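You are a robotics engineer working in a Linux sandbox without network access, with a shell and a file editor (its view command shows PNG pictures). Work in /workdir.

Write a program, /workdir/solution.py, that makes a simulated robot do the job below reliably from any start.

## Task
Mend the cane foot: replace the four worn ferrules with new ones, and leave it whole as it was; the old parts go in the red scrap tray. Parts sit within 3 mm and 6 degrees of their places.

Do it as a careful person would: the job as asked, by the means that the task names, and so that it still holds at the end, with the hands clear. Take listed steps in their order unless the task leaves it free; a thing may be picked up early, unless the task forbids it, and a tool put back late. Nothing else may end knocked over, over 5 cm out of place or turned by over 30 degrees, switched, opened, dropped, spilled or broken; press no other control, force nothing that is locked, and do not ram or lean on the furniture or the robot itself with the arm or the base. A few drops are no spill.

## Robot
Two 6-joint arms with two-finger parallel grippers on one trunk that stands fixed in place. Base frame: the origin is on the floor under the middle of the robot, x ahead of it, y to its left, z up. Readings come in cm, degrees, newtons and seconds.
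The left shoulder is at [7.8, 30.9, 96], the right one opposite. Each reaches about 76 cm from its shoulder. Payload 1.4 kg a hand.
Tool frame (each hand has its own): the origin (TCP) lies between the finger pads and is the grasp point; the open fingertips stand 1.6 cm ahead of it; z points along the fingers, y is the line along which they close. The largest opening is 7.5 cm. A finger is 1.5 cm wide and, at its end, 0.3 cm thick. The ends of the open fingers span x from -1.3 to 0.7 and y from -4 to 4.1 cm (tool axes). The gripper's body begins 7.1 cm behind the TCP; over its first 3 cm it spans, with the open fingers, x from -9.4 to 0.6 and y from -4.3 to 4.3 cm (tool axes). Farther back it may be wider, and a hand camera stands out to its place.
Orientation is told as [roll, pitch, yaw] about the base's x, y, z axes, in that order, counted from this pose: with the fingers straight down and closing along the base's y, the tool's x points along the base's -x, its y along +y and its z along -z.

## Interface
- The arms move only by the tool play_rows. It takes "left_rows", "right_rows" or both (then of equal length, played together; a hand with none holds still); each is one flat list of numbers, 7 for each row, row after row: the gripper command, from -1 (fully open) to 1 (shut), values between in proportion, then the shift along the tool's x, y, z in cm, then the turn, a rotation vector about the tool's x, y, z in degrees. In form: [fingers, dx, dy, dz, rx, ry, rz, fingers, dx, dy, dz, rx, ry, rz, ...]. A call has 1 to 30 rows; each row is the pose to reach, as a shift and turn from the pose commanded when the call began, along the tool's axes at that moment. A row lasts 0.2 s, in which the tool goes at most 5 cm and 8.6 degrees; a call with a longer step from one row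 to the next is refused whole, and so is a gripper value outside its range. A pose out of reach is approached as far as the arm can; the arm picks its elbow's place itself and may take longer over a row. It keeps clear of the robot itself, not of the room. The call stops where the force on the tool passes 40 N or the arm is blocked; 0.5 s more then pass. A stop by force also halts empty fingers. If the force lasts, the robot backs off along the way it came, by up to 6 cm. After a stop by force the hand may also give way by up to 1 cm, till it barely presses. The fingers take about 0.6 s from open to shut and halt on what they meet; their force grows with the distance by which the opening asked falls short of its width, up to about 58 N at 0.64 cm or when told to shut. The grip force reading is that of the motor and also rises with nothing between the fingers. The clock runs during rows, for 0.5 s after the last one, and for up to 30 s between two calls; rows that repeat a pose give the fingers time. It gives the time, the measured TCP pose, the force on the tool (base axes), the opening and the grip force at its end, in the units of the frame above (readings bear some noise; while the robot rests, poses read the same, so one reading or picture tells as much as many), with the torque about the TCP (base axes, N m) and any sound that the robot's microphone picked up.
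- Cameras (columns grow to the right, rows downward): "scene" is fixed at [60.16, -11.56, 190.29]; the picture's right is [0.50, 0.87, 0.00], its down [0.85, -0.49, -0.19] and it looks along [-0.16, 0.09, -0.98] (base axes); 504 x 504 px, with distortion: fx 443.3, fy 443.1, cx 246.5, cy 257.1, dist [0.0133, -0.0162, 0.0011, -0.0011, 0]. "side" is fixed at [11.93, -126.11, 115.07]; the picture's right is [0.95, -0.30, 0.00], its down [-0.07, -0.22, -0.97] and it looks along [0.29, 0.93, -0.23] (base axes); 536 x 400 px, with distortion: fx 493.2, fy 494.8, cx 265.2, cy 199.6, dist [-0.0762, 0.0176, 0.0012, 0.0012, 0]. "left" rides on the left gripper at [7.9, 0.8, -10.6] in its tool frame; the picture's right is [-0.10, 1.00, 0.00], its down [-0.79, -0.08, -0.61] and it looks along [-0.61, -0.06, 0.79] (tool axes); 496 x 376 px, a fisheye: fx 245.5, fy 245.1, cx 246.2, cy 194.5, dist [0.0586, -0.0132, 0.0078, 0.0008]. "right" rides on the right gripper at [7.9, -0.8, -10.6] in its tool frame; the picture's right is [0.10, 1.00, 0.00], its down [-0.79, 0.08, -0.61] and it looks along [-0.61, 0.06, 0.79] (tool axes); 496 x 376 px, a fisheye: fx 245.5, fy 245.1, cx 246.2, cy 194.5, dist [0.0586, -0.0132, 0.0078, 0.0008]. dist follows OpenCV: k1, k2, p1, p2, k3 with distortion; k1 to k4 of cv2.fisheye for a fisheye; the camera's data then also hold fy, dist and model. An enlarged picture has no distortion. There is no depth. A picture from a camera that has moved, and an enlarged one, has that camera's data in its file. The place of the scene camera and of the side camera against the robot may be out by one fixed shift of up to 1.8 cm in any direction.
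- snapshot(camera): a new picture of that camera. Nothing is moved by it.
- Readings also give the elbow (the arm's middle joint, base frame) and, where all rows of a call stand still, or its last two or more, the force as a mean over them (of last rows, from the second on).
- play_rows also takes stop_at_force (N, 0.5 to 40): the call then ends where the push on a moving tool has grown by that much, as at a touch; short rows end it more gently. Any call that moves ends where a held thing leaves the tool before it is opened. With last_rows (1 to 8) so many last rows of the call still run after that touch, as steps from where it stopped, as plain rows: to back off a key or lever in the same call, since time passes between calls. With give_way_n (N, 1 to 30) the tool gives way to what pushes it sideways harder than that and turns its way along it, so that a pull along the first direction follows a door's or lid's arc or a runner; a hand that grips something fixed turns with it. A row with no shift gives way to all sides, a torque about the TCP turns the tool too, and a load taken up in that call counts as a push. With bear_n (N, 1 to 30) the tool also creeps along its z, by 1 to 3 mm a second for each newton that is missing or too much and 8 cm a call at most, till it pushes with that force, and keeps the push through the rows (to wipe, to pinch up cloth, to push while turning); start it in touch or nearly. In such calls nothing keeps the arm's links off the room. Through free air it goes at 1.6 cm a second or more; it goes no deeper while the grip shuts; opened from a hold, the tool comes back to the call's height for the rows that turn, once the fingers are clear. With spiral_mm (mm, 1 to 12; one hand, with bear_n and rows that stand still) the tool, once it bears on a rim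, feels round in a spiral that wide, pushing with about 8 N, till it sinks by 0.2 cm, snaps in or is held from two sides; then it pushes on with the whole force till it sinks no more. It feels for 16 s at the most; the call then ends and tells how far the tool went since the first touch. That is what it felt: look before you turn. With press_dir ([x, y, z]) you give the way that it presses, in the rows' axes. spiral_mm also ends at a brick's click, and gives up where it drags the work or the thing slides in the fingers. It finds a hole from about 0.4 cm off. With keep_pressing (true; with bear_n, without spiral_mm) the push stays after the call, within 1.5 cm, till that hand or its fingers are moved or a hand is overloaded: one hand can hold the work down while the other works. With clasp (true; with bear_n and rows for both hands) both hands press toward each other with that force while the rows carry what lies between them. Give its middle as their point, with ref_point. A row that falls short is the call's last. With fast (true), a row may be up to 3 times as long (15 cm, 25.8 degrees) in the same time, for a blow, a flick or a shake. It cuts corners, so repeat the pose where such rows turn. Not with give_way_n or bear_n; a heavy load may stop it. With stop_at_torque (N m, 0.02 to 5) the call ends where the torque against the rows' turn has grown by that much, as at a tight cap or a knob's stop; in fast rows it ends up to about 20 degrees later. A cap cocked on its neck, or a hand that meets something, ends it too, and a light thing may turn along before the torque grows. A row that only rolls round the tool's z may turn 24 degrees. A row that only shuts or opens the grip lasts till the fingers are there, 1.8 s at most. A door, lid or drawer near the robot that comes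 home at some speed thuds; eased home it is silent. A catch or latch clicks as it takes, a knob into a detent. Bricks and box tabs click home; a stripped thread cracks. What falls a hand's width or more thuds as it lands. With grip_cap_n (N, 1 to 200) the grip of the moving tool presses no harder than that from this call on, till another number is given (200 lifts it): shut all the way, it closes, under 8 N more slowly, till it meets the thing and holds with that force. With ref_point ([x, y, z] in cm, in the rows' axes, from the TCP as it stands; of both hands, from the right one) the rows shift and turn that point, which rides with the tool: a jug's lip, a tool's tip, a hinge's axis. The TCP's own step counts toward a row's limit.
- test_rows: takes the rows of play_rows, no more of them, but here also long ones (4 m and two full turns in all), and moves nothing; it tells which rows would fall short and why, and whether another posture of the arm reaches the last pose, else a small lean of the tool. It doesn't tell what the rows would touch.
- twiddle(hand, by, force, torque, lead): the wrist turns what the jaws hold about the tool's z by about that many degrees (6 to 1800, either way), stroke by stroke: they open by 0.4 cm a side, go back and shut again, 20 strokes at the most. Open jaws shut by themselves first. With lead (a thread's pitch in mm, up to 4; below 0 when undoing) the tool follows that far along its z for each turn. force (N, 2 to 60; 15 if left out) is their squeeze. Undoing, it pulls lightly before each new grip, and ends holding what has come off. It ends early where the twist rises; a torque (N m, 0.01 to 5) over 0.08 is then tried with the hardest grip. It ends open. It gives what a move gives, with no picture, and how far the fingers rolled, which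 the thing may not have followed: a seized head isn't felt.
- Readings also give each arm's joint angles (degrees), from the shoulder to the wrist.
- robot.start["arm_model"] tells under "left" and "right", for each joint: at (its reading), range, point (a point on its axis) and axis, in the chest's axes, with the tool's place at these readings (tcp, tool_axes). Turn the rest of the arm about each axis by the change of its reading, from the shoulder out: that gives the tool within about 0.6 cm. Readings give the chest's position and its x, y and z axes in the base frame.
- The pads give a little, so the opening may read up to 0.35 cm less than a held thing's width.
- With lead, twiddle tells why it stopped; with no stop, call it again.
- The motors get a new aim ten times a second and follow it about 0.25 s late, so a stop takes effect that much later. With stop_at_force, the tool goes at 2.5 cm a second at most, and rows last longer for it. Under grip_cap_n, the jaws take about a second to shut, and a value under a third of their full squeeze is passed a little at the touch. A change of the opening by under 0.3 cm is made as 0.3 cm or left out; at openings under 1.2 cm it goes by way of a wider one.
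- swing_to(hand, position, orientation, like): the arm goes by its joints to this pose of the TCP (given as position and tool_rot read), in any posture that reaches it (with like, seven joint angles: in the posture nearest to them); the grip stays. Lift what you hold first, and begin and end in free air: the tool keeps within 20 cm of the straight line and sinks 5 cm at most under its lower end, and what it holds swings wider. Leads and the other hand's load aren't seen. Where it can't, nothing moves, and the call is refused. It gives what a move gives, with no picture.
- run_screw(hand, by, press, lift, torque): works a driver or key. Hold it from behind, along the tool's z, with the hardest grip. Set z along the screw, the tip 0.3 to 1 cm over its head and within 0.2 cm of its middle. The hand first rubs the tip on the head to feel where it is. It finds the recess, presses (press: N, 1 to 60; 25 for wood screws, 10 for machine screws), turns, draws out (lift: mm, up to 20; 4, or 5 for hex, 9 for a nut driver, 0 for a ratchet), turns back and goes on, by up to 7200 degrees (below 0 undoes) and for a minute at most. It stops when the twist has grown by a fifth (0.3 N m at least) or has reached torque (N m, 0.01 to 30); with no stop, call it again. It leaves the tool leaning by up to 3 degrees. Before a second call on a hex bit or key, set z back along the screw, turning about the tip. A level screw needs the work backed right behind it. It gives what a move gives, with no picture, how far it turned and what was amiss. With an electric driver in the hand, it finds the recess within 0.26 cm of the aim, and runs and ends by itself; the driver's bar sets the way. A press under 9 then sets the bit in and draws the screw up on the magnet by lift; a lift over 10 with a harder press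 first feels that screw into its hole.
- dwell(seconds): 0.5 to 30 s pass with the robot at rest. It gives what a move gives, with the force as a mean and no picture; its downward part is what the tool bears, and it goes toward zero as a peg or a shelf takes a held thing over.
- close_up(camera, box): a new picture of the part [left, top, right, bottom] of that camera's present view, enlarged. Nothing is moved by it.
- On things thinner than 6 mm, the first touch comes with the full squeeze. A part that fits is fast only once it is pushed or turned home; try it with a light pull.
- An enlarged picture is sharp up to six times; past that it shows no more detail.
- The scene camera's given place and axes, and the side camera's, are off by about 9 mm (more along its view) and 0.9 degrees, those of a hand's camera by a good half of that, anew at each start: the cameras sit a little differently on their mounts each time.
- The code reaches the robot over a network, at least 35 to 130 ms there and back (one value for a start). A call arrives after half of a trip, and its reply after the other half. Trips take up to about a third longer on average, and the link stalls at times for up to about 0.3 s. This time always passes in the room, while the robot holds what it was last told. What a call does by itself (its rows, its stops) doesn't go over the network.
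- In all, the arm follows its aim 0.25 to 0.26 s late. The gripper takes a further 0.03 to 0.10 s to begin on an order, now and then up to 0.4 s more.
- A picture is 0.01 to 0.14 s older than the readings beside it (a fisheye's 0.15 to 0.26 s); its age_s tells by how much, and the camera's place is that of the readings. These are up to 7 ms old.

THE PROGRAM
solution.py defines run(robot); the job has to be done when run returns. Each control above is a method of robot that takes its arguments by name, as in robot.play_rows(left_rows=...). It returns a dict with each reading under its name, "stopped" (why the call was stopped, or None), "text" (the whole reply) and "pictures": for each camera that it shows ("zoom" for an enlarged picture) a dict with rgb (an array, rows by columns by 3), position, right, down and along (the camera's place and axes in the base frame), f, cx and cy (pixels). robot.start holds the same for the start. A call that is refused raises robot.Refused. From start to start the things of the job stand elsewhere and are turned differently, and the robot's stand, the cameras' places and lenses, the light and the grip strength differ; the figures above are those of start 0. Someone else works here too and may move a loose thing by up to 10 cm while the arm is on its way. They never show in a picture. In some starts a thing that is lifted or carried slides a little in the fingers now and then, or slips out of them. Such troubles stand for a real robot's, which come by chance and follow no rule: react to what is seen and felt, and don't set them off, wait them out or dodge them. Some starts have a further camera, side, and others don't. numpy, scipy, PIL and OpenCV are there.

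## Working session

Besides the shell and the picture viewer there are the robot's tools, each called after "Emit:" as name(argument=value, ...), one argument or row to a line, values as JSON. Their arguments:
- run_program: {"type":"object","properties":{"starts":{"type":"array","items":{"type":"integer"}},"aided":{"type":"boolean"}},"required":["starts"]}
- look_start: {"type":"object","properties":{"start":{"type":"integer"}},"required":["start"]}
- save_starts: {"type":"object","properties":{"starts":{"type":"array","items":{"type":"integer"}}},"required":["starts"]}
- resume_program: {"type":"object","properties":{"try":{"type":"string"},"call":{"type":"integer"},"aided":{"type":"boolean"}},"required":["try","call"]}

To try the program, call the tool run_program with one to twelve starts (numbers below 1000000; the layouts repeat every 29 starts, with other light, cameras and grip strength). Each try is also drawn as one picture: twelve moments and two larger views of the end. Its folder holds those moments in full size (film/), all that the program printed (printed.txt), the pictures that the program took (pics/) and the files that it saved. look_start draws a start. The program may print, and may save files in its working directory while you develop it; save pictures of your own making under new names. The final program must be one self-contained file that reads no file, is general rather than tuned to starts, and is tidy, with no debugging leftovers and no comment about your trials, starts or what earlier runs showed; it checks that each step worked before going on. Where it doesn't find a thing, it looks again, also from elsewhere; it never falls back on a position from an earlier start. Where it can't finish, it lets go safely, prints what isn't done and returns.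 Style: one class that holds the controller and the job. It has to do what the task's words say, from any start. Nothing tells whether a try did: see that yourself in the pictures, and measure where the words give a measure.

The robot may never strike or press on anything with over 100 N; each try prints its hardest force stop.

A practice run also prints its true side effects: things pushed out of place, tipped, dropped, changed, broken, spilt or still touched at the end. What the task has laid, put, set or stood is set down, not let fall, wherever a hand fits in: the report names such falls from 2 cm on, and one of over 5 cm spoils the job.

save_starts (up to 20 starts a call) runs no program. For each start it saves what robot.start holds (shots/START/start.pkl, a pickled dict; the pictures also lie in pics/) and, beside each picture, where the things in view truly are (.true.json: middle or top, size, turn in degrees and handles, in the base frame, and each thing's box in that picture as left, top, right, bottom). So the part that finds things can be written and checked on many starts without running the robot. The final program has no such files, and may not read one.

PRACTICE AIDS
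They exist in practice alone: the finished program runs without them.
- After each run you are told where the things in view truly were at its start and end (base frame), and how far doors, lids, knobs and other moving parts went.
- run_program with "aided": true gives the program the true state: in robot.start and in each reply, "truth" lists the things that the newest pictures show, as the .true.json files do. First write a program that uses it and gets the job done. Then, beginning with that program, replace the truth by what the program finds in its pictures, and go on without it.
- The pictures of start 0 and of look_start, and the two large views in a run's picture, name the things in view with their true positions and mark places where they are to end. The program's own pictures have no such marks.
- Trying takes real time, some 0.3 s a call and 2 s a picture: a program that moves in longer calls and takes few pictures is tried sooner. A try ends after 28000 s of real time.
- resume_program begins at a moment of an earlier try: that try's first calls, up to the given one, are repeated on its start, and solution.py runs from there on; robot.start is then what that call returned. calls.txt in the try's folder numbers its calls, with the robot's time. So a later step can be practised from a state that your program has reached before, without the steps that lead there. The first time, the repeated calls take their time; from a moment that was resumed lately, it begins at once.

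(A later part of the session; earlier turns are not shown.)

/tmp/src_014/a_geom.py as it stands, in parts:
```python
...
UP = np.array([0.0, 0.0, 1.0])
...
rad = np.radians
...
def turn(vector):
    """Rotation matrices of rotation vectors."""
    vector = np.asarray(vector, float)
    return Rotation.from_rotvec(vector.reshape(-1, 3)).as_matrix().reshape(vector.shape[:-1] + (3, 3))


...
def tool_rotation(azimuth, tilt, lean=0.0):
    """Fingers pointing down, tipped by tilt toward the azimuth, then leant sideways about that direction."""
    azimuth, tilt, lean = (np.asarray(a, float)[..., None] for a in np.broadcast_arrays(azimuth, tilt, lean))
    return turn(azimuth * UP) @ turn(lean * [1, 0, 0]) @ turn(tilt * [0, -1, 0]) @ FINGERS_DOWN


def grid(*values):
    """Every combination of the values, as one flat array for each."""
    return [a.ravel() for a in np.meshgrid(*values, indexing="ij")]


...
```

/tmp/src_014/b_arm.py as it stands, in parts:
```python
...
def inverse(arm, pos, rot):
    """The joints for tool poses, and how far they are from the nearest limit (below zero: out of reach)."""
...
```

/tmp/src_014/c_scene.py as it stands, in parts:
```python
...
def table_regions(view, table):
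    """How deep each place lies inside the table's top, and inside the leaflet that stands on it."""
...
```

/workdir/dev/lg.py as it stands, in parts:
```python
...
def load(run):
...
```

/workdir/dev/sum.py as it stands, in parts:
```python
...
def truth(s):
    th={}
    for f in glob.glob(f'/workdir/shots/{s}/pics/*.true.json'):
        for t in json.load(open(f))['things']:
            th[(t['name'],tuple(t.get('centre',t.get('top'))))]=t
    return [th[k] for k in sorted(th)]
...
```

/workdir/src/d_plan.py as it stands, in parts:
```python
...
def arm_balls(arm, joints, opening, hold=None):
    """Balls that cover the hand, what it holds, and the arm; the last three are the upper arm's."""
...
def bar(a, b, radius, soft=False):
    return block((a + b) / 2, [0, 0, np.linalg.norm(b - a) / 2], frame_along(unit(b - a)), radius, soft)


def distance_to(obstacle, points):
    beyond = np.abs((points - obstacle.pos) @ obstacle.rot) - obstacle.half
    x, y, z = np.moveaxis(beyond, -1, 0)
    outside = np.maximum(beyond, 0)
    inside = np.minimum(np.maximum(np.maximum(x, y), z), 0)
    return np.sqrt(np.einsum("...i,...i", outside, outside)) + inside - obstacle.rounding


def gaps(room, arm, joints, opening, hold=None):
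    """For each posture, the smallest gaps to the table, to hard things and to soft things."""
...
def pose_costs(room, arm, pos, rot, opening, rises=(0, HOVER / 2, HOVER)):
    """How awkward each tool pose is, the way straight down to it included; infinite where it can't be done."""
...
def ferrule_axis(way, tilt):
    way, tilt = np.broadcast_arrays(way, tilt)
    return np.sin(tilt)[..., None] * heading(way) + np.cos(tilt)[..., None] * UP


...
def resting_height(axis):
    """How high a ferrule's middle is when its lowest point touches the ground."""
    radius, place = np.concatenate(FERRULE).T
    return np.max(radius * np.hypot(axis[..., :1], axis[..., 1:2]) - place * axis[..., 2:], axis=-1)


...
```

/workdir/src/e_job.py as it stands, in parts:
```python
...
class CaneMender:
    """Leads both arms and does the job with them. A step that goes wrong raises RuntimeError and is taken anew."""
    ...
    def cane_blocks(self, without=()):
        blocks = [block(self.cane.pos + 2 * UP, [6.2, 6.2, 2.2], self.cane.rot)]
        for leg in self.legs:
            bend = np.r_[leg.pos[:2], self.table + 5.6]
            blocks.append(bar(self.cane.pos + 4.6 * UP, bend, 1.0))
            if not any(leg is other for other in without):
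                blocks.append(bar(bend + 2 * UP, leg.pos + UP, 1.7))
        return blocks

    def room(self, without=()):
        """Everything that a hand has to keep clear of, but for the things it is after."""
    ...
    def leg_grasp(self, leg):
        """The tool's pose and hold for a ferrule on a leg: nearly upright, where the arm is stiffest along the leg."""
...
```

```bash
cd /workdir; cat dev/dbg.py; cat dev/mock.py; cat dev/tr.sh
```

```text
# ---- development logging (not part of the final program)
import time as _time, pickle as _pickle, traceback as _tb
np.set_printoptions(suppress=True, linewidth=200, precision=2)
_LOG = []
_fit = fit_outline
_JOB = []
def _t():
    return _JOB[0].reading.get("t", 0) if _JOB else 0
def fit_outline(view, outline, pos, rots, spread, lean, shade, **k):
    r = _fit(view, outline, pos, rots, spread, lean, shade, **k)
    kind = "ferrule" if outline is FERRULE_OUTLINE else "rod" if outline is ROD_OUTLINE else "fingers"
    if kind == "ferrule" and len(rots) > 1: return r
    _LOG.append(("fit", getattr(view, "number", -1), kind, dict(pos=pos, rots=np.array(rots), spread=spread, lean=lean, shade=shade, frame=k.get("frame")), vars(r).copy()))
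    print(f"      fit#{getattr(view, 'number', -1)} {kind} {r.score:.2f} at {r.pos} d {r.pos - pos} axis {r.axis}")
    return r
_fl = fit_loose
def fit_loose(view, pos, spread, shade):
    r = _fl(view, pos, spread, shade)
    _LOG.append(("fit", view.number, "ferrule", dict(pos=pos, spread=spread, shade=shade), vars(r).copy()))
    print(f"      loose#{view.number} {r.score:.2f} at {r.pos} d {r.pos - pos} axis {r.axis}"); return r
_ft, _wn, _tm = find_tray, looks_worn, tray_has_moved
def find_tray(view, table, area):
    r = _ft(view, table, area); _LOG.append(("tray", getattr(view, "number", -1), table, vars(r).copy()))
    print(f"      tray#{getattr(view, 'number', -1)}", r); return r
def tray_has_moved(view, tray):
    r = _tm(view, tray); print("      tray moved", r); return r
class Logged(CaneMender):
    def __init__(self, robot):
        self.calls = 0
        super().__init__(robot)
        _JOB[:] = [self]
    def look(self, camera, point=None, radius=None):
        v = super().look(camera, point, radius)
        self.calls += 1
        v.number = self.calls
        d = {k: x for k, x in vars(v).items() if k not in ("slopes", "rgb", "hidden")}
        d["hidden"] = cv2.imencode(".png", v.hidden.astype(np.uint8))[1]
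        _LOG.append(("view", self.calls, d, {a.name: a.joints for a in self.arms}, self.reading.get("truth")))
        return v
    def send(self, arm, aims, *more, **how):
        if _t() > 1100: raise TimeoutError("development cap")
        stopped = super().send(arm, aims, *more, **how); ok = not stopped
        self.calls += -(-len(aims) // 30)
        r = self.reading
        _LOG.append(("play", self.calls, arm.name, aims, arm.joints, {k: x for k, x in r.items() if k not in ("pictures", "text")}))
        heard = [l for l in self.told.split("\n") if "sound" in l or "heard" in l or "click" in l or "thud" in l]
        if not ok or heard: print("      STOP" if not ok else "      HEARD", self.calls, stopped, heard)
        return stopped
    def stay(self, arm):
        super().stay(arm); self.calls += 1
    def follow(self, arm, stretches, pace=1.0, touch=False, **o):
        ok = super().follow(arm, stretches, pace, touch, **o)
        p, R = forward(arm, np.array(stretches[-1][-1])); q, S = self.pose(arm)
        print(f"    {self.calls} t{_t():.0f} {arm.name[0]} at {q} t {np.degrees(np.arcsin(-S[2, 0])):.0f} az {np.degrees(np.arctan2(-S[0, 1], S[1, 1])):.0f} miss {q - p} F {self.reading[arm.name + '_force']} w {self.width(arm)}" + (" touch" if touch else ""))
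        return ok
def _wrap(name):
    def method(self, *a, **k):
        t0 = _time.process_time()
        print(f"{name} #{self.calls} t{_t():.0f}", *[x.pos for x in a if hasattr(x, "pos")])
        r = getattr(CaneMender, name)(self, *a, **k)
        if name == "survey": print("   loose", [(f.pos.round(1).tolist(), "worn" if f.worn else "new") for f in self.loose], "tray", self.tray and self.tray.pos, "board", self.board.pos)
        if name == "register": print("   shift", self.scene_shift, "cane", self.cane.pos, "tray", self.tray)
        if name == "plan_pick": print("   ->", r[0].name, "hold", r[1].pos, r[1].axis, f"cpu {_time.process_time() - t0:.1f}")
        return r
    setattr(Logged, name, method)
for _n in "find_cane register survey seize pull_off scrap fetch plan_pick lay_down put_on press_home recover".split(): _wrap(_n)
def run(robot):
    import io, contextlib, re
    t0 = _time.time()
    buf = io.StringIO()
    with contextlib.redirect_stdout(buf):
        try:
            Logged(robot).run()
        except Exception:
            print(_tb.format_exc())
        print(f"END calls {_JOB[0].calls} t {_t():.0f} cpu {_time.process_time():.0f} wall {_time.time() - t0:.0f}")
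    text = buf.getvalue()
    if type(robot).__name__ == "Mock":
        print(text, end="")
    else:
        _pickle.dump(_LOG, open("log.pkl", "wb"))
        open("trace.txt", "w").write(text)
        print("; ".join(l[:70] for l in text.split("\n") if re.match("Trouble|Not done|END|Traceback|.*Error", l))[-420:])
import sys,pickle,time,importlib.util,os,io,contextlib
os.environ['OMP_NUM_THREADS']=os.environ['OPENBLAS_NUM_THREADS']='1'
sys.path.insert(0,'/workdir/src');sys.path.insert(0,'/workdir/dev')
from e_job import *
from sum import truth
cv2.setNumThreads(1)
ANG=np.linspace(0,2*np.pi,32,endpoint=False)
def ringpts(rings): return np.concatenate([r*heading(ANG)+s*UP for r,s in rings])
def boxpts(c,h,R=np.eye(3)): return np.asarray(c)+np.c_[tuple(grid(*[[-x,x] for x in h]))]@R.T
class Mock:
    mock=1
    class Refused(Exception): pass
    def __init__(s,n,seed=0,trouble=0):
        s.rng=g=np.random.default_rng(n*100+seed);s.trouble=trouble
        d=pickle.load(open(f'/workdir/shots/{n%29}/start.pkl','rb'));T=truth(n%29);s.d=d;s.t=0;s.notes=[]
        W=[t for t in T if t['name']=='worn ferrule'];s.legs=np.array([t['centre'] for t in W],float);s.cane=s.legs.mean(0)*[1,1,0]+74*UP;s.cyaw=rad(W[0]['yaw']+90)
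        s.f=[Record(pos=p.copy(),axis=UP.copy(),worn=True,leg=k,fast=True,by=None) for k,p in enumerate(s.legs)]
        for t in T:
            if t['name']=='new ferrule': s.f.append(Record(pos=np.array(t['centre'],float),axis=ferrule_axis(g.uniform(0,6.3),rad(t['tilt'])),worn=False,leg=None,fast=False,by=None))
        t=[t for t in T if t['name']=='red scrap tray'][0];s.tray=np.r_[t['top'][:2],74.];s.tyaw=rad(t['yaw']+90)
        B=[t for t in T if t['name']=='peg board'];s.board=np.r_[B[0]['centre'][:2] if B else (60.5,33),74.];s.byaw=rad(B[0]['yaw']) if B else 0.
        s.arm={}
        for h in HANDS:
            a=arm_geometry(d,h);a.q=inverse(a,*read_pose(d,h))[0];a.cmd=read_pose(d,h);a.w=7.49;a.held=None;a.F=np.zeros(3)
            a.fr=FRICTION*g.uniform(.7,1.4,6);a.sag=rad(.25)*g.normal(size=6);a.off=rad([.3,.5,.5,1,1,1.5])*g.normal(size=6)
            v=view_of(d['pictures'][h]);p,R=a.cmd;a.mount=((v.pos-p)@R,R.T@v.rot);a.tm=(a.mount[0]+.3*g.normal(size=3),turn(rad(.4)*g.normal(size=3))@a.mount[1]);s.arm[h]=a
        v=view_of(d['pictures']['scene']);s.sc=(v.pos+g.normal(size=3)*1.1,turn(rad(.5)*g.normal(size=3))@v.rot)
        s.start={**d,'pictures':{c:s.pic(c) for c in('scene','left','right')}};s.mingap=(9,)
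    def true(s,a,q=None): return forward(a,(a.q if q is None else q)+a.off)
    def pic(s,c,box=None):
        P=dict(s.d['pictures'][c]);v=view_of(P)
        if c=='scene': v.pos,v.rot=s.sc
        else:
            a=s.arm[c];p,R=forward(a,a.q);G=R@a.mount[1];P.update(position=p+R@a.mount[0],right=G[:,0],down=G[:,1],along=G[:,2])
            p,R=s.true(a);v.pos,v.rot=p+R@a.tm[0],R@a.tm[1]
        H,W=v.rgb.shape[:2]
        if box is not None:
            z=Record(**vars(v));z.pos=np.zeros(3);z.rot=np.eye(3);xy=on_level(z,np.array([box[:2],box[2:]],float),1.)[:,:2]
            f=W/np.abs(xy[1]-xy[0]).max();cc=W/2-f*xy.mean(0);v.f=np.array([f,f]);v.c=cc;v.model=None;H=W
            P.update(f=f,cx=cc[0],cy=cc[1]);[P.pop(k,0) for k in('fy','dist','model')]
        S=2;im=np.zeros((H*S,W*S,3),np.uint8);im[:]=(85,52,28)
        def hull(pts,col):
            pts=np.asarray(pts,float);l=(pts-v.pos)@v.rot;pts=pts[l[:,2]>.25*np.linalg.norm(l,axis=1)]
            if len(pts)>2: cv2.fillConvexPoly(im,cv2.convexHull((((project(v,pts)+.5)*S-.5)*8).clip(-2e5,2e5).astype(np.int32)),col,cv2.LINE_8,3)
        R=turn(s.cyaw*UP);o=s.cane+R@[-10.5,23,0] if abs(s.cyaw)<.1 else s.cane+R@[-10.5,23,0]
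        if abs(s.cyaw)<.1: o[1]=-18 if s.cane[1]<-40 else -1
        for x in np.arange(2.5,60,5):
            for y in np.arange(-57.5,60,5): hull(boxpts(o+R@[x,y,0],[2.55,2.55,0],R),(215,155,92))
        c0=o+R@[41,10,0];hull(boxpts(c0,[8,20,0],R),(230,215,195))
        for x in(-5,-2,1,4):
            for y in range(-17,18,3): hull(c0+R@[x,y,0]+ringpts([(.5,0)]),(50,45,40))
        Rb=turn(s.byaw*UP);hull(boxpts(s.board,[6.5,6.5,0],Rb),(140,95,50));hull(boxpts(s.board+1.2*UP,[6.25,6.25,0],Rb),(190,130,72))
        Rt=turn(s.tyaw*UP);hull(boxpts(s.tray+1.75*UP,[10,7.5,1.75],Rt),(205,72,52))
        items=[(s.board+Rb@p+2*UP,s.board+Rb@p+ringpts([(.65,1.2),(.65,2.6)]),(140,95,50)) for p in PEG_PLACES]
        hull(boxpts(s.cane+1.9*UP,[3.7,5.2,1.9],R),(70,62,58))
        for L in s.legs:
            e=np.r_[L[:2],79.6];F=frame_along(unit(e-s.cane-4.6*UP));hull(np.vstack([q+ringpts([(.8,0)])@F.T for q in(e,s.cane+4.6*UP)]),(110,62,28))
        for k,L in enumerate(s.legs):
            far=L+unit(L-v.pos)*.5
            items+=[(far,L+ringpts([(.8,-4.8),(.8,.8)]),(95,52,24)),(L+unit(L-v.pos)*.49,L+ringpts([(.72,.8)]),(175,110,55))]
        for f in s.f:
            F=frame_along(f.axis);col=(150,135,120) if f.worn else (45,42,42)
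            items+=[(f.pos,f.pos+ringpts(r)@F.T,col) for r in FERRULE]
            if f.worn and (v.pos-f.pos)@f.axis>2: items+=[(f.pos,f.pos+ringpts([(r,2)])@F.T,c_) for r,c_ in((1.45,(185,168,150)),(.95,(135,120,105)),(.42,(235,220,200)))]
        for h,a in s.arm.items():
            p,R=s.true(a);fg=np.vstack([FINGER_EDGE,[[.7,0,-3.8]]])+[0,a.w/2,0]
            if h==c: items+=[(p+(.6*R[:,2] if a.held else -3*R[:,2])-R[:,0],p+(fg*[1,k,1])@R.T,(30,26,24)) for k in(1,-1)]+[(v.pos,p+boxpts([-4.4,0,-7],[5,5.5,3])@R.T,(30,26,24))]
            elif c=='scene':
                cs,rs=arm_balls(a,a.q+a.off,a.w);items+=[(x,x+ringpts([(r*.8,0)]),(70,68,66)) for x,r in zip(cs,rs)]
        for _,pts,col in sorted(items,key=lambda i:-np.linalg.norm(i[0]-v.pos)): hull(pts,col)
        im=cv2.GaussianBlur(cv2.resize(im,(W,H),interpolation=cv2.INTER_AREA),(0,0),.6)
        P['rgb']=np.clip(im+s.rng.normal(size=im.shape)*2,0,255).astype(np.uint8)
        if os.environ.get('PICS'): s.npic=getattr(s,'npic',0)+1;cv2.imwrite(f'/tmp/mock_{s.npic:03d}.png',P['rgb'][...,::-1])
        return P
    def snapshot(s,camera): return {'pictures':{camera:s.pic(camera)}}
    def close_up(s,camera,box): return {'pictures':{'zoom':s.pic(camera,box)}}
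    def drop(s,f,scatter=0):
        f.by=None
        if f.leg is not None:
            f.pos=np.r_[s.legs[f.leg][:2],84.4 if f.fast else min(f.pos[2],84.9)];f.axis=UP.copy();return
        z=f.pos[2]-resting_height(f.axis)-74
        if z>2 or z<-.8: s.notes.append(f'fall {z:.1f}')
        f.pos=f.pos+np.r_[s.rng.normal(size=2)*scatter,0]
        if abs(f.axis[2])<.8 or scatter: f.axis=ferrule_axis(np.arctan2(f.axis[1],f.axis[0])+s.rng.normal()*(.05+scatter),rad(82))
        else: f.axis=UP*np.sign(f.axis[2])
        if scatter:
            f.pos[0]=max(f.pos[0],41) if abs(s.cyaw)<.1 else f.pos[0]
            while np.linalg.norm((f.pos-s.cane)[:2])<14: f.pos[:2]+=unit((f.pos-s.cane)[:2]+[2,0])
        f.pos[2]=74+resting_height(f.axis)
    def play_rows(s,grip_cap_n=None,bear_n=None,press_dir=None,**k):
        (h,rows),=k.items();h=h[:-5];a=s.arm[h];rows=np.array(rows).reshape(-1,7);p0,R0=a.cmd;stopped=None;assert len(rows)<=30
        st=np.diff(np.vstack([np.zeros(7),rows]),axis=0);Rr=turn(rad(np.vstack([np.zeros(3),rows[:,4:]])))
        if np.linalg.norm(st[:,1:4],axis=1).max()>5 or np.degrees(np.linalg.norm(turn_vector(Rr[1:]@Rr[:-1].transpose(0,2,1)),axis=1)).max()>8.6: raise s.Refused('row too long')
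        for r in rows:
            s.t+=.2;a.cmd=(p0+R0@r[1:4],R0@turn(rad(r[4:])));qc,m=inverse(a,*a.cmd)
            if m<-rad(2.5): s.notes.append(f'limit {np.degrees(m):.0f}')
            free=getattr(a,'free',a.q);want=qc-a.sag;new=np.clip(free,want-a.fr,want+a.fr);new=new+(np.abs(new-free)>1e-4)*rad(.1)*s.rng.normal(size=6);a.free=new;a.q=new;a.F=np.zeros(3)
            p,R=s.true(a);f=a.held
            if f:
                pos,ax=p+R@f.rel[0],R@f.rel[1];fix=np.zeros(3)
                if f.leg is None:
                    for i,L in enumerate(s.legs):
                        m_=pos-2*ax;e=np.linalg.norm((m_-L)[:2])
                        if e<1.8 and m_[2]<85.2:
                            if e<.2 and f.pos[2]-2>84.9-.6 and not f.worn: f.leg=i
                            elif not f.worn: fix[2]=85.2-m_[2];s.notes.append(f'rim {e:.2f}')
                if f.leg is not None:
                    L=s.legs[f.leg];dz=pos[2]-84.4
                    fz=dz/(100*(forward(a,a.q+.01*strain(a,a.q,UP))[0]-forward(a,a.q)[0])[2])
                    if f.fast and fz>15: f.fast=False
                    if fz<-22 and not f.fast: f.fast=True;s.heard='heard: snap'
                    z=84.4 if f.fast else max(pos[2],84.9)
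                    if z>87.2: f.leg=None
                    else: fix=np.r_[L[:2],z]-pos
                if fix.any(): a.q=inverse(a,p+fix,R)[0]-a.off;a.F=fix*10
                f.pos,f.axis=pos+fix,ax
                if s.trouble and f.leg is None and s.rng.random()<.006: s.notes.append('SLIP');s.drop(f,3);a.held=None;a.w=0.;stopped='the thing left the tool';break
            w=(1-r[0])*3.75
            if a.held:
                if w>a.w+.3: s.drop(a.held);a.held=None;a.w=w
            else:
                if w<a.w:
                    for f in s.f:
                        l=(f.pos-p)@R;ax=f.axis@R;end=abs(ax[1])>.7;wd=3.85 if end else 3.09
                        along=np.clip(-(l-PINCH)@ax,-1.6,1.6);c=l+(0 if end else along*ax)-PINCH
                        if w<wd and abs(c[1])<1.5 and np.hypot(c[0],c[2])<1.3:
                            s.notes.append(f'g{c.round(1).tolist()}s{along:.1f}') if np.abs(c).max()>.7 else 0
                            ax=np.array([0,np.sign(ax[1]),0.]) if end else unit(ax*[1,0,1]);f.rel=(l*[1,0,1],ax);f.by=h;a.held=f;w=wd;break
                a.w=w
            if s.trouble and not getattr(s,'moved',0):
                for f in s.f:
                    if not f.worn and f.leg is None and not f.by and np.linalg.norm(f.pos-p)<14 and s.rng.random()<.2: s.moved=1;s.drop(f,4);s.notes.append('MOVED');break
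            blocks=[block(s.cane+2*UP,[4,5.5,2],turn(s.cyaw*UP))]+[bar(L-4*UP,L+(1 if any(f.leg==i for f in s.f) else 0)*UP,1.5 if any(f.leg==i for f in s.f) else .8) for i,L in enumerate(s.legs)]
            cs,rs=arm_balls(a,a.q+a.off,a.w);rs=rs-.06*np.maximum(np.linalg.norm(cs-p,axis=1)-2,0).clip(0,15)
            far=np.linalg.norm(cs-p,axis=1)>4.5
            gp=min([((distance_to(b,cs)-rs)[far].min(),'cane') for b in blocks]+[((cs[:,2]-rs).min()-74,'table')])
            s.mingap=min(s.mingap,(round(float(gp[0]),2),gp[1],round(s.t)))
        return s.out(stopped)
    def swing_to(s,hand,position,orientation,like):
        a=s.arm[hand];a.cmd=(np.array(position),Rotation.from_euler('xyz',orientation,degrees=True).as_matrix()@FINGERS_DOWN)
        return s.play_rows(**{hand+'_rows':[1 if a.held else 1-a.w/3.75,0,0,0,0,0,0]})
    def out(s,stopped):
        s.t+=.6;out={'stopped':stopped,'t':s.t,'text':s.__dict__.pop('heard','')}
        for h,a in s.arm.items():
            p,R=forward(a,a.q);out.update({h+'_position':p.round(2).tolist(),h+'_tool_rot':Rotation.from_matrix(R@FINGERS_DOWN).as_euler('xyz',degrees=True).round(1).tolist(),h+'_gripper_width':round(a.w,2),h+'_joint angles':[0]*7,h+'_force':a.F.round(1).tolist()})
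        return out
if __name__=='__main__':
    trouble=int(os.environ.get('TROUBLE',0));seed=int(os.environ.get('SEED',0))
    for n in map(int,sys.argv[1:]):
        sp=importlib.util.spec_from_file_location('sol','/workdir/solution.py');m=importlib.util.module_from_spec(sp);sp.loader.exec_module(m)
        r=Mock(n,seed,trouble);t0=time.time();buf=io.StringIO()
        with contextlib.redirect_stdout(buf): m.run(r)
        txt=buf.getvalue();open(f'/tmp/mock_{n}.txt','w').write(txt)
        Rt=turn(r.tyaw*UP)
        print(n,'fitted',sum(f.fast and not f.worn for f in r.f),'scrap',sum(f.worn and (np.abs((f.pos-r.tray)@Rt)[:2]<TRAY_HALF-1.5).all() for f in r.f),'t %.0f'%r.t,'wall %.0f'%(time.time()-t0),'relays',txt.count('lay_down'),'gap',r.mingap,r.notes[:9],[l[9:] for l in txt.split('\n') if l.startswith('Trouble')][:4],txt.strip().split('\n')[-2] if 'Traceback' not in txt else txt[-600:],flush=True)
#!/bin/bash
# short story of runs
for r in "$@"; do f=runs/$r/trace.txt; [ -f $f ] || f=runs/$r/printed.txt
echo "== $r"; grep -E "^(pull_off|scrap|fetch|lay_down|put_on|press_home|survey|Trouble|Done|Not done|END)|STOP|HEARD.*(thud|crack)" $f | sed -E 's/^(pull_off|scrap|fetch|lay_down|put_on|press_home|survey) #([0-9]+) t([0-9]+).*/\1#\2/; s/; the commanded pose.*one//; s/^ +//; s/stopped in row [0-9]+ //' | tr '\n' ' ' | sed 's/pull_off/pull/g; s/press_home/press/g; s/lay_down/lay/g'; echo; done
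```

```bash
cd /workdir; cat dev/sum.py | head -30; ls runs | tail -30; python dev/sum.py 15 16; python dev/sum.py 4 5; ls shots/15/pics
```

```text
import json,pickle,glob,numpy as np,sys
def truth(s):
    th={}
    for f in glob.glob(f'/workdir/shots/{s}/pics/*.true.json'):
        for t in json.load(open(f))['things']:
            th[(t['name'],tuple(t.get('centre',t.get('top'))))]=t
    return [th[k] for k in sorted(th)]
if __name__=='__main__':
  for s in range(int(sys.argv[1]),int(sys.argv[2])):
    d=pickle.load(open(f'shots/{s}/start.pkl','rb'))
    T=truth(s)
    w=[t for t in T if t['name']=='worn ferrule']
    print(s,'side' in d['pictures'],'cane',np.mean([t['centre'] for t in w],0).round(1),len(w),w[0]['yaw'],'tray',[(t['top'],t['yaw']) for t in T if t['name']=='red scrap tray'],'peg',[t['centre'][:2] for t in T if t['name']=='peg board'])
    print('     ',[(*t['centre'],t['tilt']) for t in T if t['name']=='new ferrule'], [t['name'] for t in T if t['name'] not in('new ferrule','worn ferrule','red scrap tray','scrap tray','peg board')])
010_start9
011_start4
012_start4
013_start4
014_start0
014_start1
014_start12
014_start16
014_start18
014_start21
014_start4
014_start9
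015_start1
016_start1
017_start21
018_start21
019_start21
020_start11
020_start12
020_start15
020_start20
020_start21
020_start24
020_start26
020_start27
020_start3
020_start9
021_start12
022_start12
023_start3
15 True cane [50.6 11.  84.4] 4 -45.0 tray [([68.9, -1.1, 74.4], -45.0)] peg [[12.7, 50.9]]
      [(13.0, 64.7, 75.4, 82), (26.6, 25.9, 75.4, 81), (29.6, 39.7, 75.4, 82), (36.7, 22.4, 75.4, 82)] ['cane leaflet']
4 True cane [50.6 18.  84.4] 4 -45.0 tray [([56.1, 31.7, 74.4], -115.0)] peg [[15.0, 52.3]]
      [(8.9, 57.0, 76.0, 59), (22.0, 45.8, 75.4, 81), (23.6, 62.5, 75.4, 82), (28.9, 29.8, 75.4, 82)] ['cane leaflet']
000_left.json
000_left.png
000_left.true.json
000_right.json
000_right.png
000_right.true.json
000_scene.json
000_scene.png
000_scene.true.json
000_side.json
000_side.png
000_side.true.json
```

View /workdir/shots/15/pics/000_scene.png

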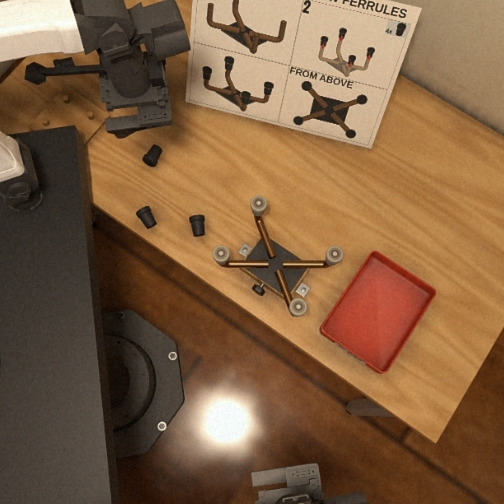

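```bash
cd /workdir; cat > dev/t1.py <<'E'
import sys,pickle
sys.path.insert(0,'src');sys.path.insert(0,'dev')
from e_job import *
from sum import truth
np.set_printoptions(suppress=True,precision=2,linewidth=200)
def make(n):
    d=pickle.load(open(f'shots/{n}/start.pkl','rb'));T=truth(n)
    class R: start=d
    j=CaneMender(R)
    W=[t for t in T if t['name']=='worn ferrule'];legs=np.array([t['centre'] for t in W],float)
    j.table=74.;j.cane=Record(pos=legs.mean(0)*[1,1,0]+74*UP,rot=turn(rad(W[0]['yaw']+90)*UP))
    j.fitter,j.helper=sorted(j.arms,key=lambda a:np.linalg.norm(a.base-j.cane.pos))
    j.legs=[Record(pos=p,seat=p,state='worn') for p in legs]
    j.legs.sort(key=lambda leg: np.linalg.norm(leg.pos - j.fitter.base))
    t=[t for t in T if t['name']=='red scrap tray'][0];j.tray=Record(pos=np.r_[t['top'][:2],74.],yaw=rad(t['yaw']+90))
    B=[t for t in T if t['name']=='peg board'];j.board=Record(pos=np.r_[B[0]['centre'][:2] if B else (60.5,33),74.],yaw=rad(B[0]['yaw']) if B else 0.,score=1)
    j.tabletop,j.paper=table_regions(j.views['scene'],74.)
    j.loose=[Record(pos=np.array(t['centre'],float),axis=ferrule_axis(1.,rad(t['tilt'])),worn=False) for t in T if t['name']=='new ferrule']
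    return j
if __name__=='__main__':
  for n in map(int,sys.argv[1:]):
    j=make(n)
    print(n,'links',j.fitter.links,j.fitter.shoulder,j.fitter.wrist)
    hold=j.leg_grasp(j.legs[0])[2];print('hold',hold.pos,hold.axis)
    floor = np.c_[tuple(grid(np.linspace(-7.5, 7.5, 11), np.linspace(-5, 5, 7), [0.4]))]
    spots=j.tray.pos + floor @ turn(j.tray.yaw * UP).T
    spot, way, tilt = grid(np.arange(len(spots)), rad(np.arange(-180, 180, 10)), rad(np.arange(0, 76, 5)))
    rot = tool_rotation(way, tilt)
    for arm in j.arms:
      for drop in (0,.7,1.4,2.5,4):
        places = spots[spot] + np.outer(drop + resting_height(rot @ hold.axis), UP)
        pos = places - rot @ hold.pos
        jt,m=inverse(arm,pos,rot)
        costs = pose_costs(j.room(), arm, pos, rot, hold.width + 1.0, rises=(0, 3, 6))
        k=np.argmin(costs)
        ok=m>rad(4)
        g=gaps(j.room(),arm,jt[ok],4.2) if ok.any() else [np.zeros(1)]*3
        print(arm.name,drop,'reach',ok.sum(),'finite',np.isfinite(costs).sum(),'best',costs[k],floor[spot[k]],np.degrees([way[k],tilt[k]]),'maxhard',g[1].max().round(2))
E
python dev/t1.py 15
```

```text
15 links [26.4  25.23  7.39] (1.999124577061688+95.99j) [ -4.4   -0.   -16.64]
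hold [-0.11  0.    1.27] [-0.21 -0.   -0.98]
left 0 reach 2219 finite 0 best inf [-7.5 -5.   0.4] [-180.    0.] maxhard 0.55
left 0.7 reach 2243 finite 3 best 3.3726104540942887 [-4.5   1.67  0.4 ] [ 0. 55.] maxhard 0.69
left 1.4 reach 2251 finite 5 best 3.062366232810373 [-4.5   1.67  0.4 ] [ 0. 55.] maxhard 1.11
left 2.5 reach 2268 finite 14 best 1.5164505642815698 [-7.5  0.   0.4] [-10.  60.] maxhard 1.84
left 4 reach 2265 finite 44 best 0.917140504303349 [-7.5  -1.67  0.4 ] [-10.  65.] maxhard 2.76
right 0 reach 2858 finite 273 best 0.2874163848153085 [-4.5   1.67  0.4 ] [40. 50.] maxhard 3.31
right 0.7 reach 2875 finite 468 best 0.26650058181140496 [-4.5  0.   0.4] [20. 50.] maxhard 3.89
right 1.4 reach 2884 finite 576 best 0.20966178384830617 [-6.    1.67  0.4 ] [30. 45.] maxhard 4.45
right 2.5 reach 2878 finite 817 best 0.21431679082417465 [-6.    1.67  0.4 ] [20. 45.] maxhard 5.06
right 4 reach 2867 finite 1076 best 0.2090574668014079 [-7.5  0.   0.4] [20. 45.] maxhard 5.67
```

```bash
cd /workdir; cat > dev/t2.py <<'E'
from t1 import *
import time
j=make(15)
print([l.pos for l in j.legs])
hold=j.leg_grasp(j.legs[0])[2]
floor = np.c_[tuple(grid(np.linspace(-7.5, 7.5, 11), np.linspace(-5, 5, 7), [0.4]))]
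spots=j.tray.pos + floor @ turn(j.tray.yaw * UP).T
arm=j.fitter
for leans in ([0],[-16,-8,0,8,16],[-40,-30,-20,20,30,40]):
  spot, way, tilt,lean = grid(np.arange(len(spots)), rad(np.arange(-180, 180, 10)), rad(np.arange(0, 66, 5)),rad(leans))
  rot = tool_rotation(way, tilt,lean)
  for drop in (0,.7,1.4,2.5):
    places = spots[spot] + np.outer(drop + resting_height(rot @ hold.axis), UP)
    pos = places - rot @ hold.pos
    jt,m=inverse(arm,pos,rot);m=np.minimum(m,inverse(arm,pos+6*UP,rot)[1])
    ok=np.flatnonzero(m>rad(4))
    g=gaps(j.room(),arm,jt[ok],4.2)
    o=np.argsort(-g[1])[:3];k=ok[o[0]]
    c,r=arm_balls(arm,jt[k],4.2);D=np.array([distance_to(b,c[:-3])-r[:-3] for b in j.room().blocks])
    w=np.unravel_index(np.argsort(D.ravel())[:4],D.shape)
    print(leans,drop,'reach',len(ok),'n>0',(g[1]>0).sum(),'spots',len(set(spot[ok[g[1]>0]])),'best',g[1][o],floor[spot[k]],np.degrees([way[k],tilt[k],lean[k]]),w)
E
cd dev; cd ..; PYTHONPATH=dev python dev/t2.py
```

```text
Traceback (most recent call last):
  File "/workdir/dev/t2.py", line 1, in <module>
    from t1 import *
  File "/workdir/dev/t1.py", line 3, in <module>
    from e_job import *
  File "/workdir/src/e_job.py", line 1, in <module>
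    from d_plan import *
  File "/workdir/src/d_plan.py", line 1, in <module>
    from c_scene import *
  File "/workdir/src/c_scene.py", line 1, in <module>
    from b_arm import *
  File "/workdir/src/b_arm.py", line 1, in <module>
    from a_geom import *
  File "/workdir/src/a_geom.py", line 10, in <module>
    import cv2
ModuleNotFoundError: No module named 'cv2'
```

```bash
cd /workdir; echo $PYTHONPATH; python dev/t2.py
```

```text
[array([40.3, 12.7, 84.4]), array([48.8, 21.2, 84.4]), array([52.3,  0.7, 84.4]), array([60.8,  9.2, 84.4])]
[0] 0 reach 1151 n>0 10 spots 6 best [0.19 0.19 0.14] [-6.   0.   0.4] [-10.  55.   0.] (array([12,  8, 12,  8]), array([16, 32, 18, 29]))
[0] 0.7 reach 1134 n>0 14 spots 8 best [0.69 0.68 0.58] [-6.   0.   0.4] [-10.  55.   0.] (array([12,  8,  8,  8]), array([16, 32, 30, 29]))
[0] 1.4 reach 1118 n>0 32 spots 14 best [1.08 1.06 1.03] [-4.5  0.   0.4] [ 0. 60.  0.] (array([ 8,  8,  8, 12]), array([32, 28, 27, 18]))
[0] 2.5 reach 1069 n>0 44 spots 21 best [1.84 1.81 1.45] [-6.   -1.67  0.4 ] [ 0. 65.  0.] (array([12, 12, 12, 12]), array([16, 14, 12, 18]))
[-16, -8, 0, 8, 16] 0 reach 6295 n>0 34 spots 12 best [0.57 0.33 0.28] [ 0.   -1.67  0.4 ] [-10.  60. -16.] (array([ 7, 13,  8, 13]), array([31,  8, 32, 31]))
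[-16, -8, 0, 8, 16] 0.7 reach 6219 n>0 95 spots 23 best [0.79 0.78 0.74] [-6.   -1.67  0.4 ] [ 0. 60. -8.] (array([12,  8, 12, 12]), array([16, 32, 14, 18]))
[-16, -8, 0, 8, 16] 1.4 reach 6103 n>0 164 spots 31 best [1.36 1.33 1.32] [-6.   0.   0.4] [ 0. 55. -8.] (array([ 8,  8,  8, 12]), array([32, 27, 28, 14]))
[-16, -8, 0, 8, 16] 2.5 reach 5907 n>0 255 spots 45 best [1.98 1.84 1.81] [-6.   -1.67  0.4 ] [ 10.  65. -16.] (array([ 8,  8, 13, 12]), array([32, 28,  8,  8]))
[-40, -30, -20, 20, 30, 40] 0 reach 14440 n>0 28 spots 15 best [0.55 0.31 0.28] [-6.   -3.33  0.4 ] [-10.  50. -40.] (array([ 8, 10,  8, 13]), array([32, 32, 34, 27]))
[-40, -30, -20, 20, 30, 40] 0.7 reach 14291 n>0 93 spots 30 best [0.74 0.73 0.71] [-6.   -3.33  0.4 ] [-10.  50. -40.] (array([8, 7, 8, 8]), array([30, 31, 32, 31]))
[-40, -30, -20, 20, 30, 40] 1.4 reach 14107 n>0 216 spots 41 best [1.09 1.08 1.07] [-6.   0.   0.4] [ 20.  40. -30.] (array([ 8,  8,  8, 13]), array([32, 28, 27,  8]))
[-40, -30, -20, 20, 30, 40] 2.5 reach 13786 n>0 524 spots 48 best [1.94 1.84 1.67] [-7.5  -1.67  0.4 ] [ 10.  60. -20.] (array([12, 12, 12, 12]), array([12,  7, 14,  5]))
```

```bash
cd /workdir; cp -r src /tmp/src_020; python - <<'E'
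import re
p='src/e_job.py';s=open(p).read()
s=s.replace("""            if not any(leg is other for other in without):
                blocks.append(bar(bend + 2 * UP, leg.pos + UP, 1.7))
""","""            if not any(leg is other for other in without):
                blocks.append(bar(bend, leg.pos, 1.0) if leg.state == "bare" else bar(bend + 2 * UP, leg.pos + UP, 1.7))
""")
open(p,'w').write(s)
E
cat > dev/t2.py <<'E'
from t1 import *
import time
j=make(15)
print([l.pos for l in j.legs])
floor = np.c_[tuple(grid(np.linspace(-7.5, 7.5, 11), np.linspace(-5, 5, 7), [0.4]))]
spots=j.tray.pos + floor @ turn(j.tray.yaw * UP).T
arm=j.fitter
for leg in (3,2):
 hold=j.leg_grasp(j.legs[leg])[2];j.legs[leg].state='bare';print(leg,hold.axis)
 for leans in ([0],[-16,-8,0,8,16]):
  spot, way, tilt,lean = grid(np.arange(len(spots)), rad(np.arange(-180, 180, 10)), rad(np.arange(0, 66, 5)),rad(leans))
  rot = tool_rotation(way, tilt,lean)
  for drop in (0,.7,1.4):
    places = spots[spot] + np.outer(drop + resting_height(rot @ hold.axis), UP)
    pos = places - rot @ hold.pos
    jt,m=inverse(arm,pos,rot);m=np.minimum(m,inverse(arm,pos+6*UP,rot)[1])
    ok=np.flatnonzero(m>rad(4))
    g=gaps(j.room(),arm,jt[ok],4.2)
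    o=np.argsort(-g[1])[:3];k=ok[o[0]]
    c,r=arm_balls(arm,jt[k],4.2);D=np.array([distance_to(b,c[:-3])-r[:-3] for b in j.room().blocks])
    w=np.unravel_index(np.argsort(D.ravel())[:4],D.shape)
    print(leans,drop,'reach',len(ok),'n>0',(g[1]>0).sum(),'spots',len(set(spot[ok[g[1]>0]])),'best',g[1][o],floor[spot[k]],np.degrees([way[k],tilt[k],lean[k]]),w)
E
python dev/t2.py
```

```text
[array([40.3, 12.7, 84.4]), array([48.8, 21.2, 84.4]), array([52.3,  0.7, 84.4]), array([60.8,  9.2, 84.4])]
3 [-0.63 -0.   -0.78]
[0] 0 reach 1015 n>0 13 spots 6 best [0.68 0.63 0.55] [-6.    1.67  0.4 ] [ 0. 55.  0.] (array([12,  8,  8, 12]), array([16, 27, 28, 18]))
[0] 0.7 reach 996 n>0 25 spots 12 best [0.88 0.75 0.63] [-6.   0.   0.4] [ 0. 65.  0.] (array([12,  8, 12,  8]), array([16, 32, 18, 28]))
[0] 1.4 reach 972 n>0 31 spots 17 best [1.47 0.88 0.82] [-6.   0.   0.4] [ 0. 65.  0.] (array([ 8, 12,  8,  8]), array([27, 16, 32, 28]))
[-16, -8, 0, 8, 16] 0 reach 5588 n>0 98 spots 25 best [0.8 0.8 0.8] [-4.5   1.67  0.4 ] [20. 65. -8.] (array([13, 13,  8,  8]), array([ 8,  7, 27, 28]))
[-16, -8, 0, 8, 16] 0.7 reach 5497 n>0 154 spots 37 best [1.29 1.12 1.11] [-6.   0.   0.4] [10. 65. -8.] (array([12, 13,  8, 12]), array([16,  8, 28, 18]))
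[-16, -8, 0, 8, 16] 1.4 reach 5368 n>0 227 spots 44 best [1.62 1.61 1.53] [-4.5  0.   0.4] [ 0. 65.  8.] (array([12,  8, 12,  7]), array([18, 32, 16, 31]))
2 [-0.5  -0.   -0.87]
[0] 0 reach 1062 n>0 46 spots 19 best [1.32 1.01 0.97] [-4.5   1.67  0.4 ] [ 0. 55.  0.] (array([12, 13,  8,  8]), array([18,  7, 29, 30]))
[0] 0.7 reach 1038 n>0 70 spots 31 best [1.52 1.38 1.32] [-3.    1.67  0.4 ] [10. 65.  0.] (array([ 8, 13,  8,  8]), array([28,  7, 32, 27]))
[0] 1.4 reach 1025 n>0 89 spots 37 best [1.94 1.65 1.51] [-4.5  0.   0.4] [ 0. 65.  0.] (array([12,  8,  8, 12]), array([18, 32, 28, 16]))
[-16, -8, 0, 8, 16] 0 reach 5827 n>0 268 spots 38 best [1.32 1.29 1.07] [-4.5   1.67  0.4 ] [ 0. 55.  0.] (array([12, 13,  8,  8]), array([18,  7, 29, 30]))
[-16, -8, 0, 8, 16] 0.7 reach 5737 n>0 393 spots 48 best [1.93 1.58 1.58] [-6.   0.   0.4] [  0.  50. -16.] (array([12,  8, 13, 12]), array([14, 29,  8, 16]))
[-16, -8, 0, 8, 16] 1.4 reach 5634 n>0 523 spots 51 best [2.27 2.08 2.06] [-4.5  0.   0.4] [ 10.  55. -16.] (array([13,  8,  8, 13]), array([ 8, 32, 27,  7]))
```

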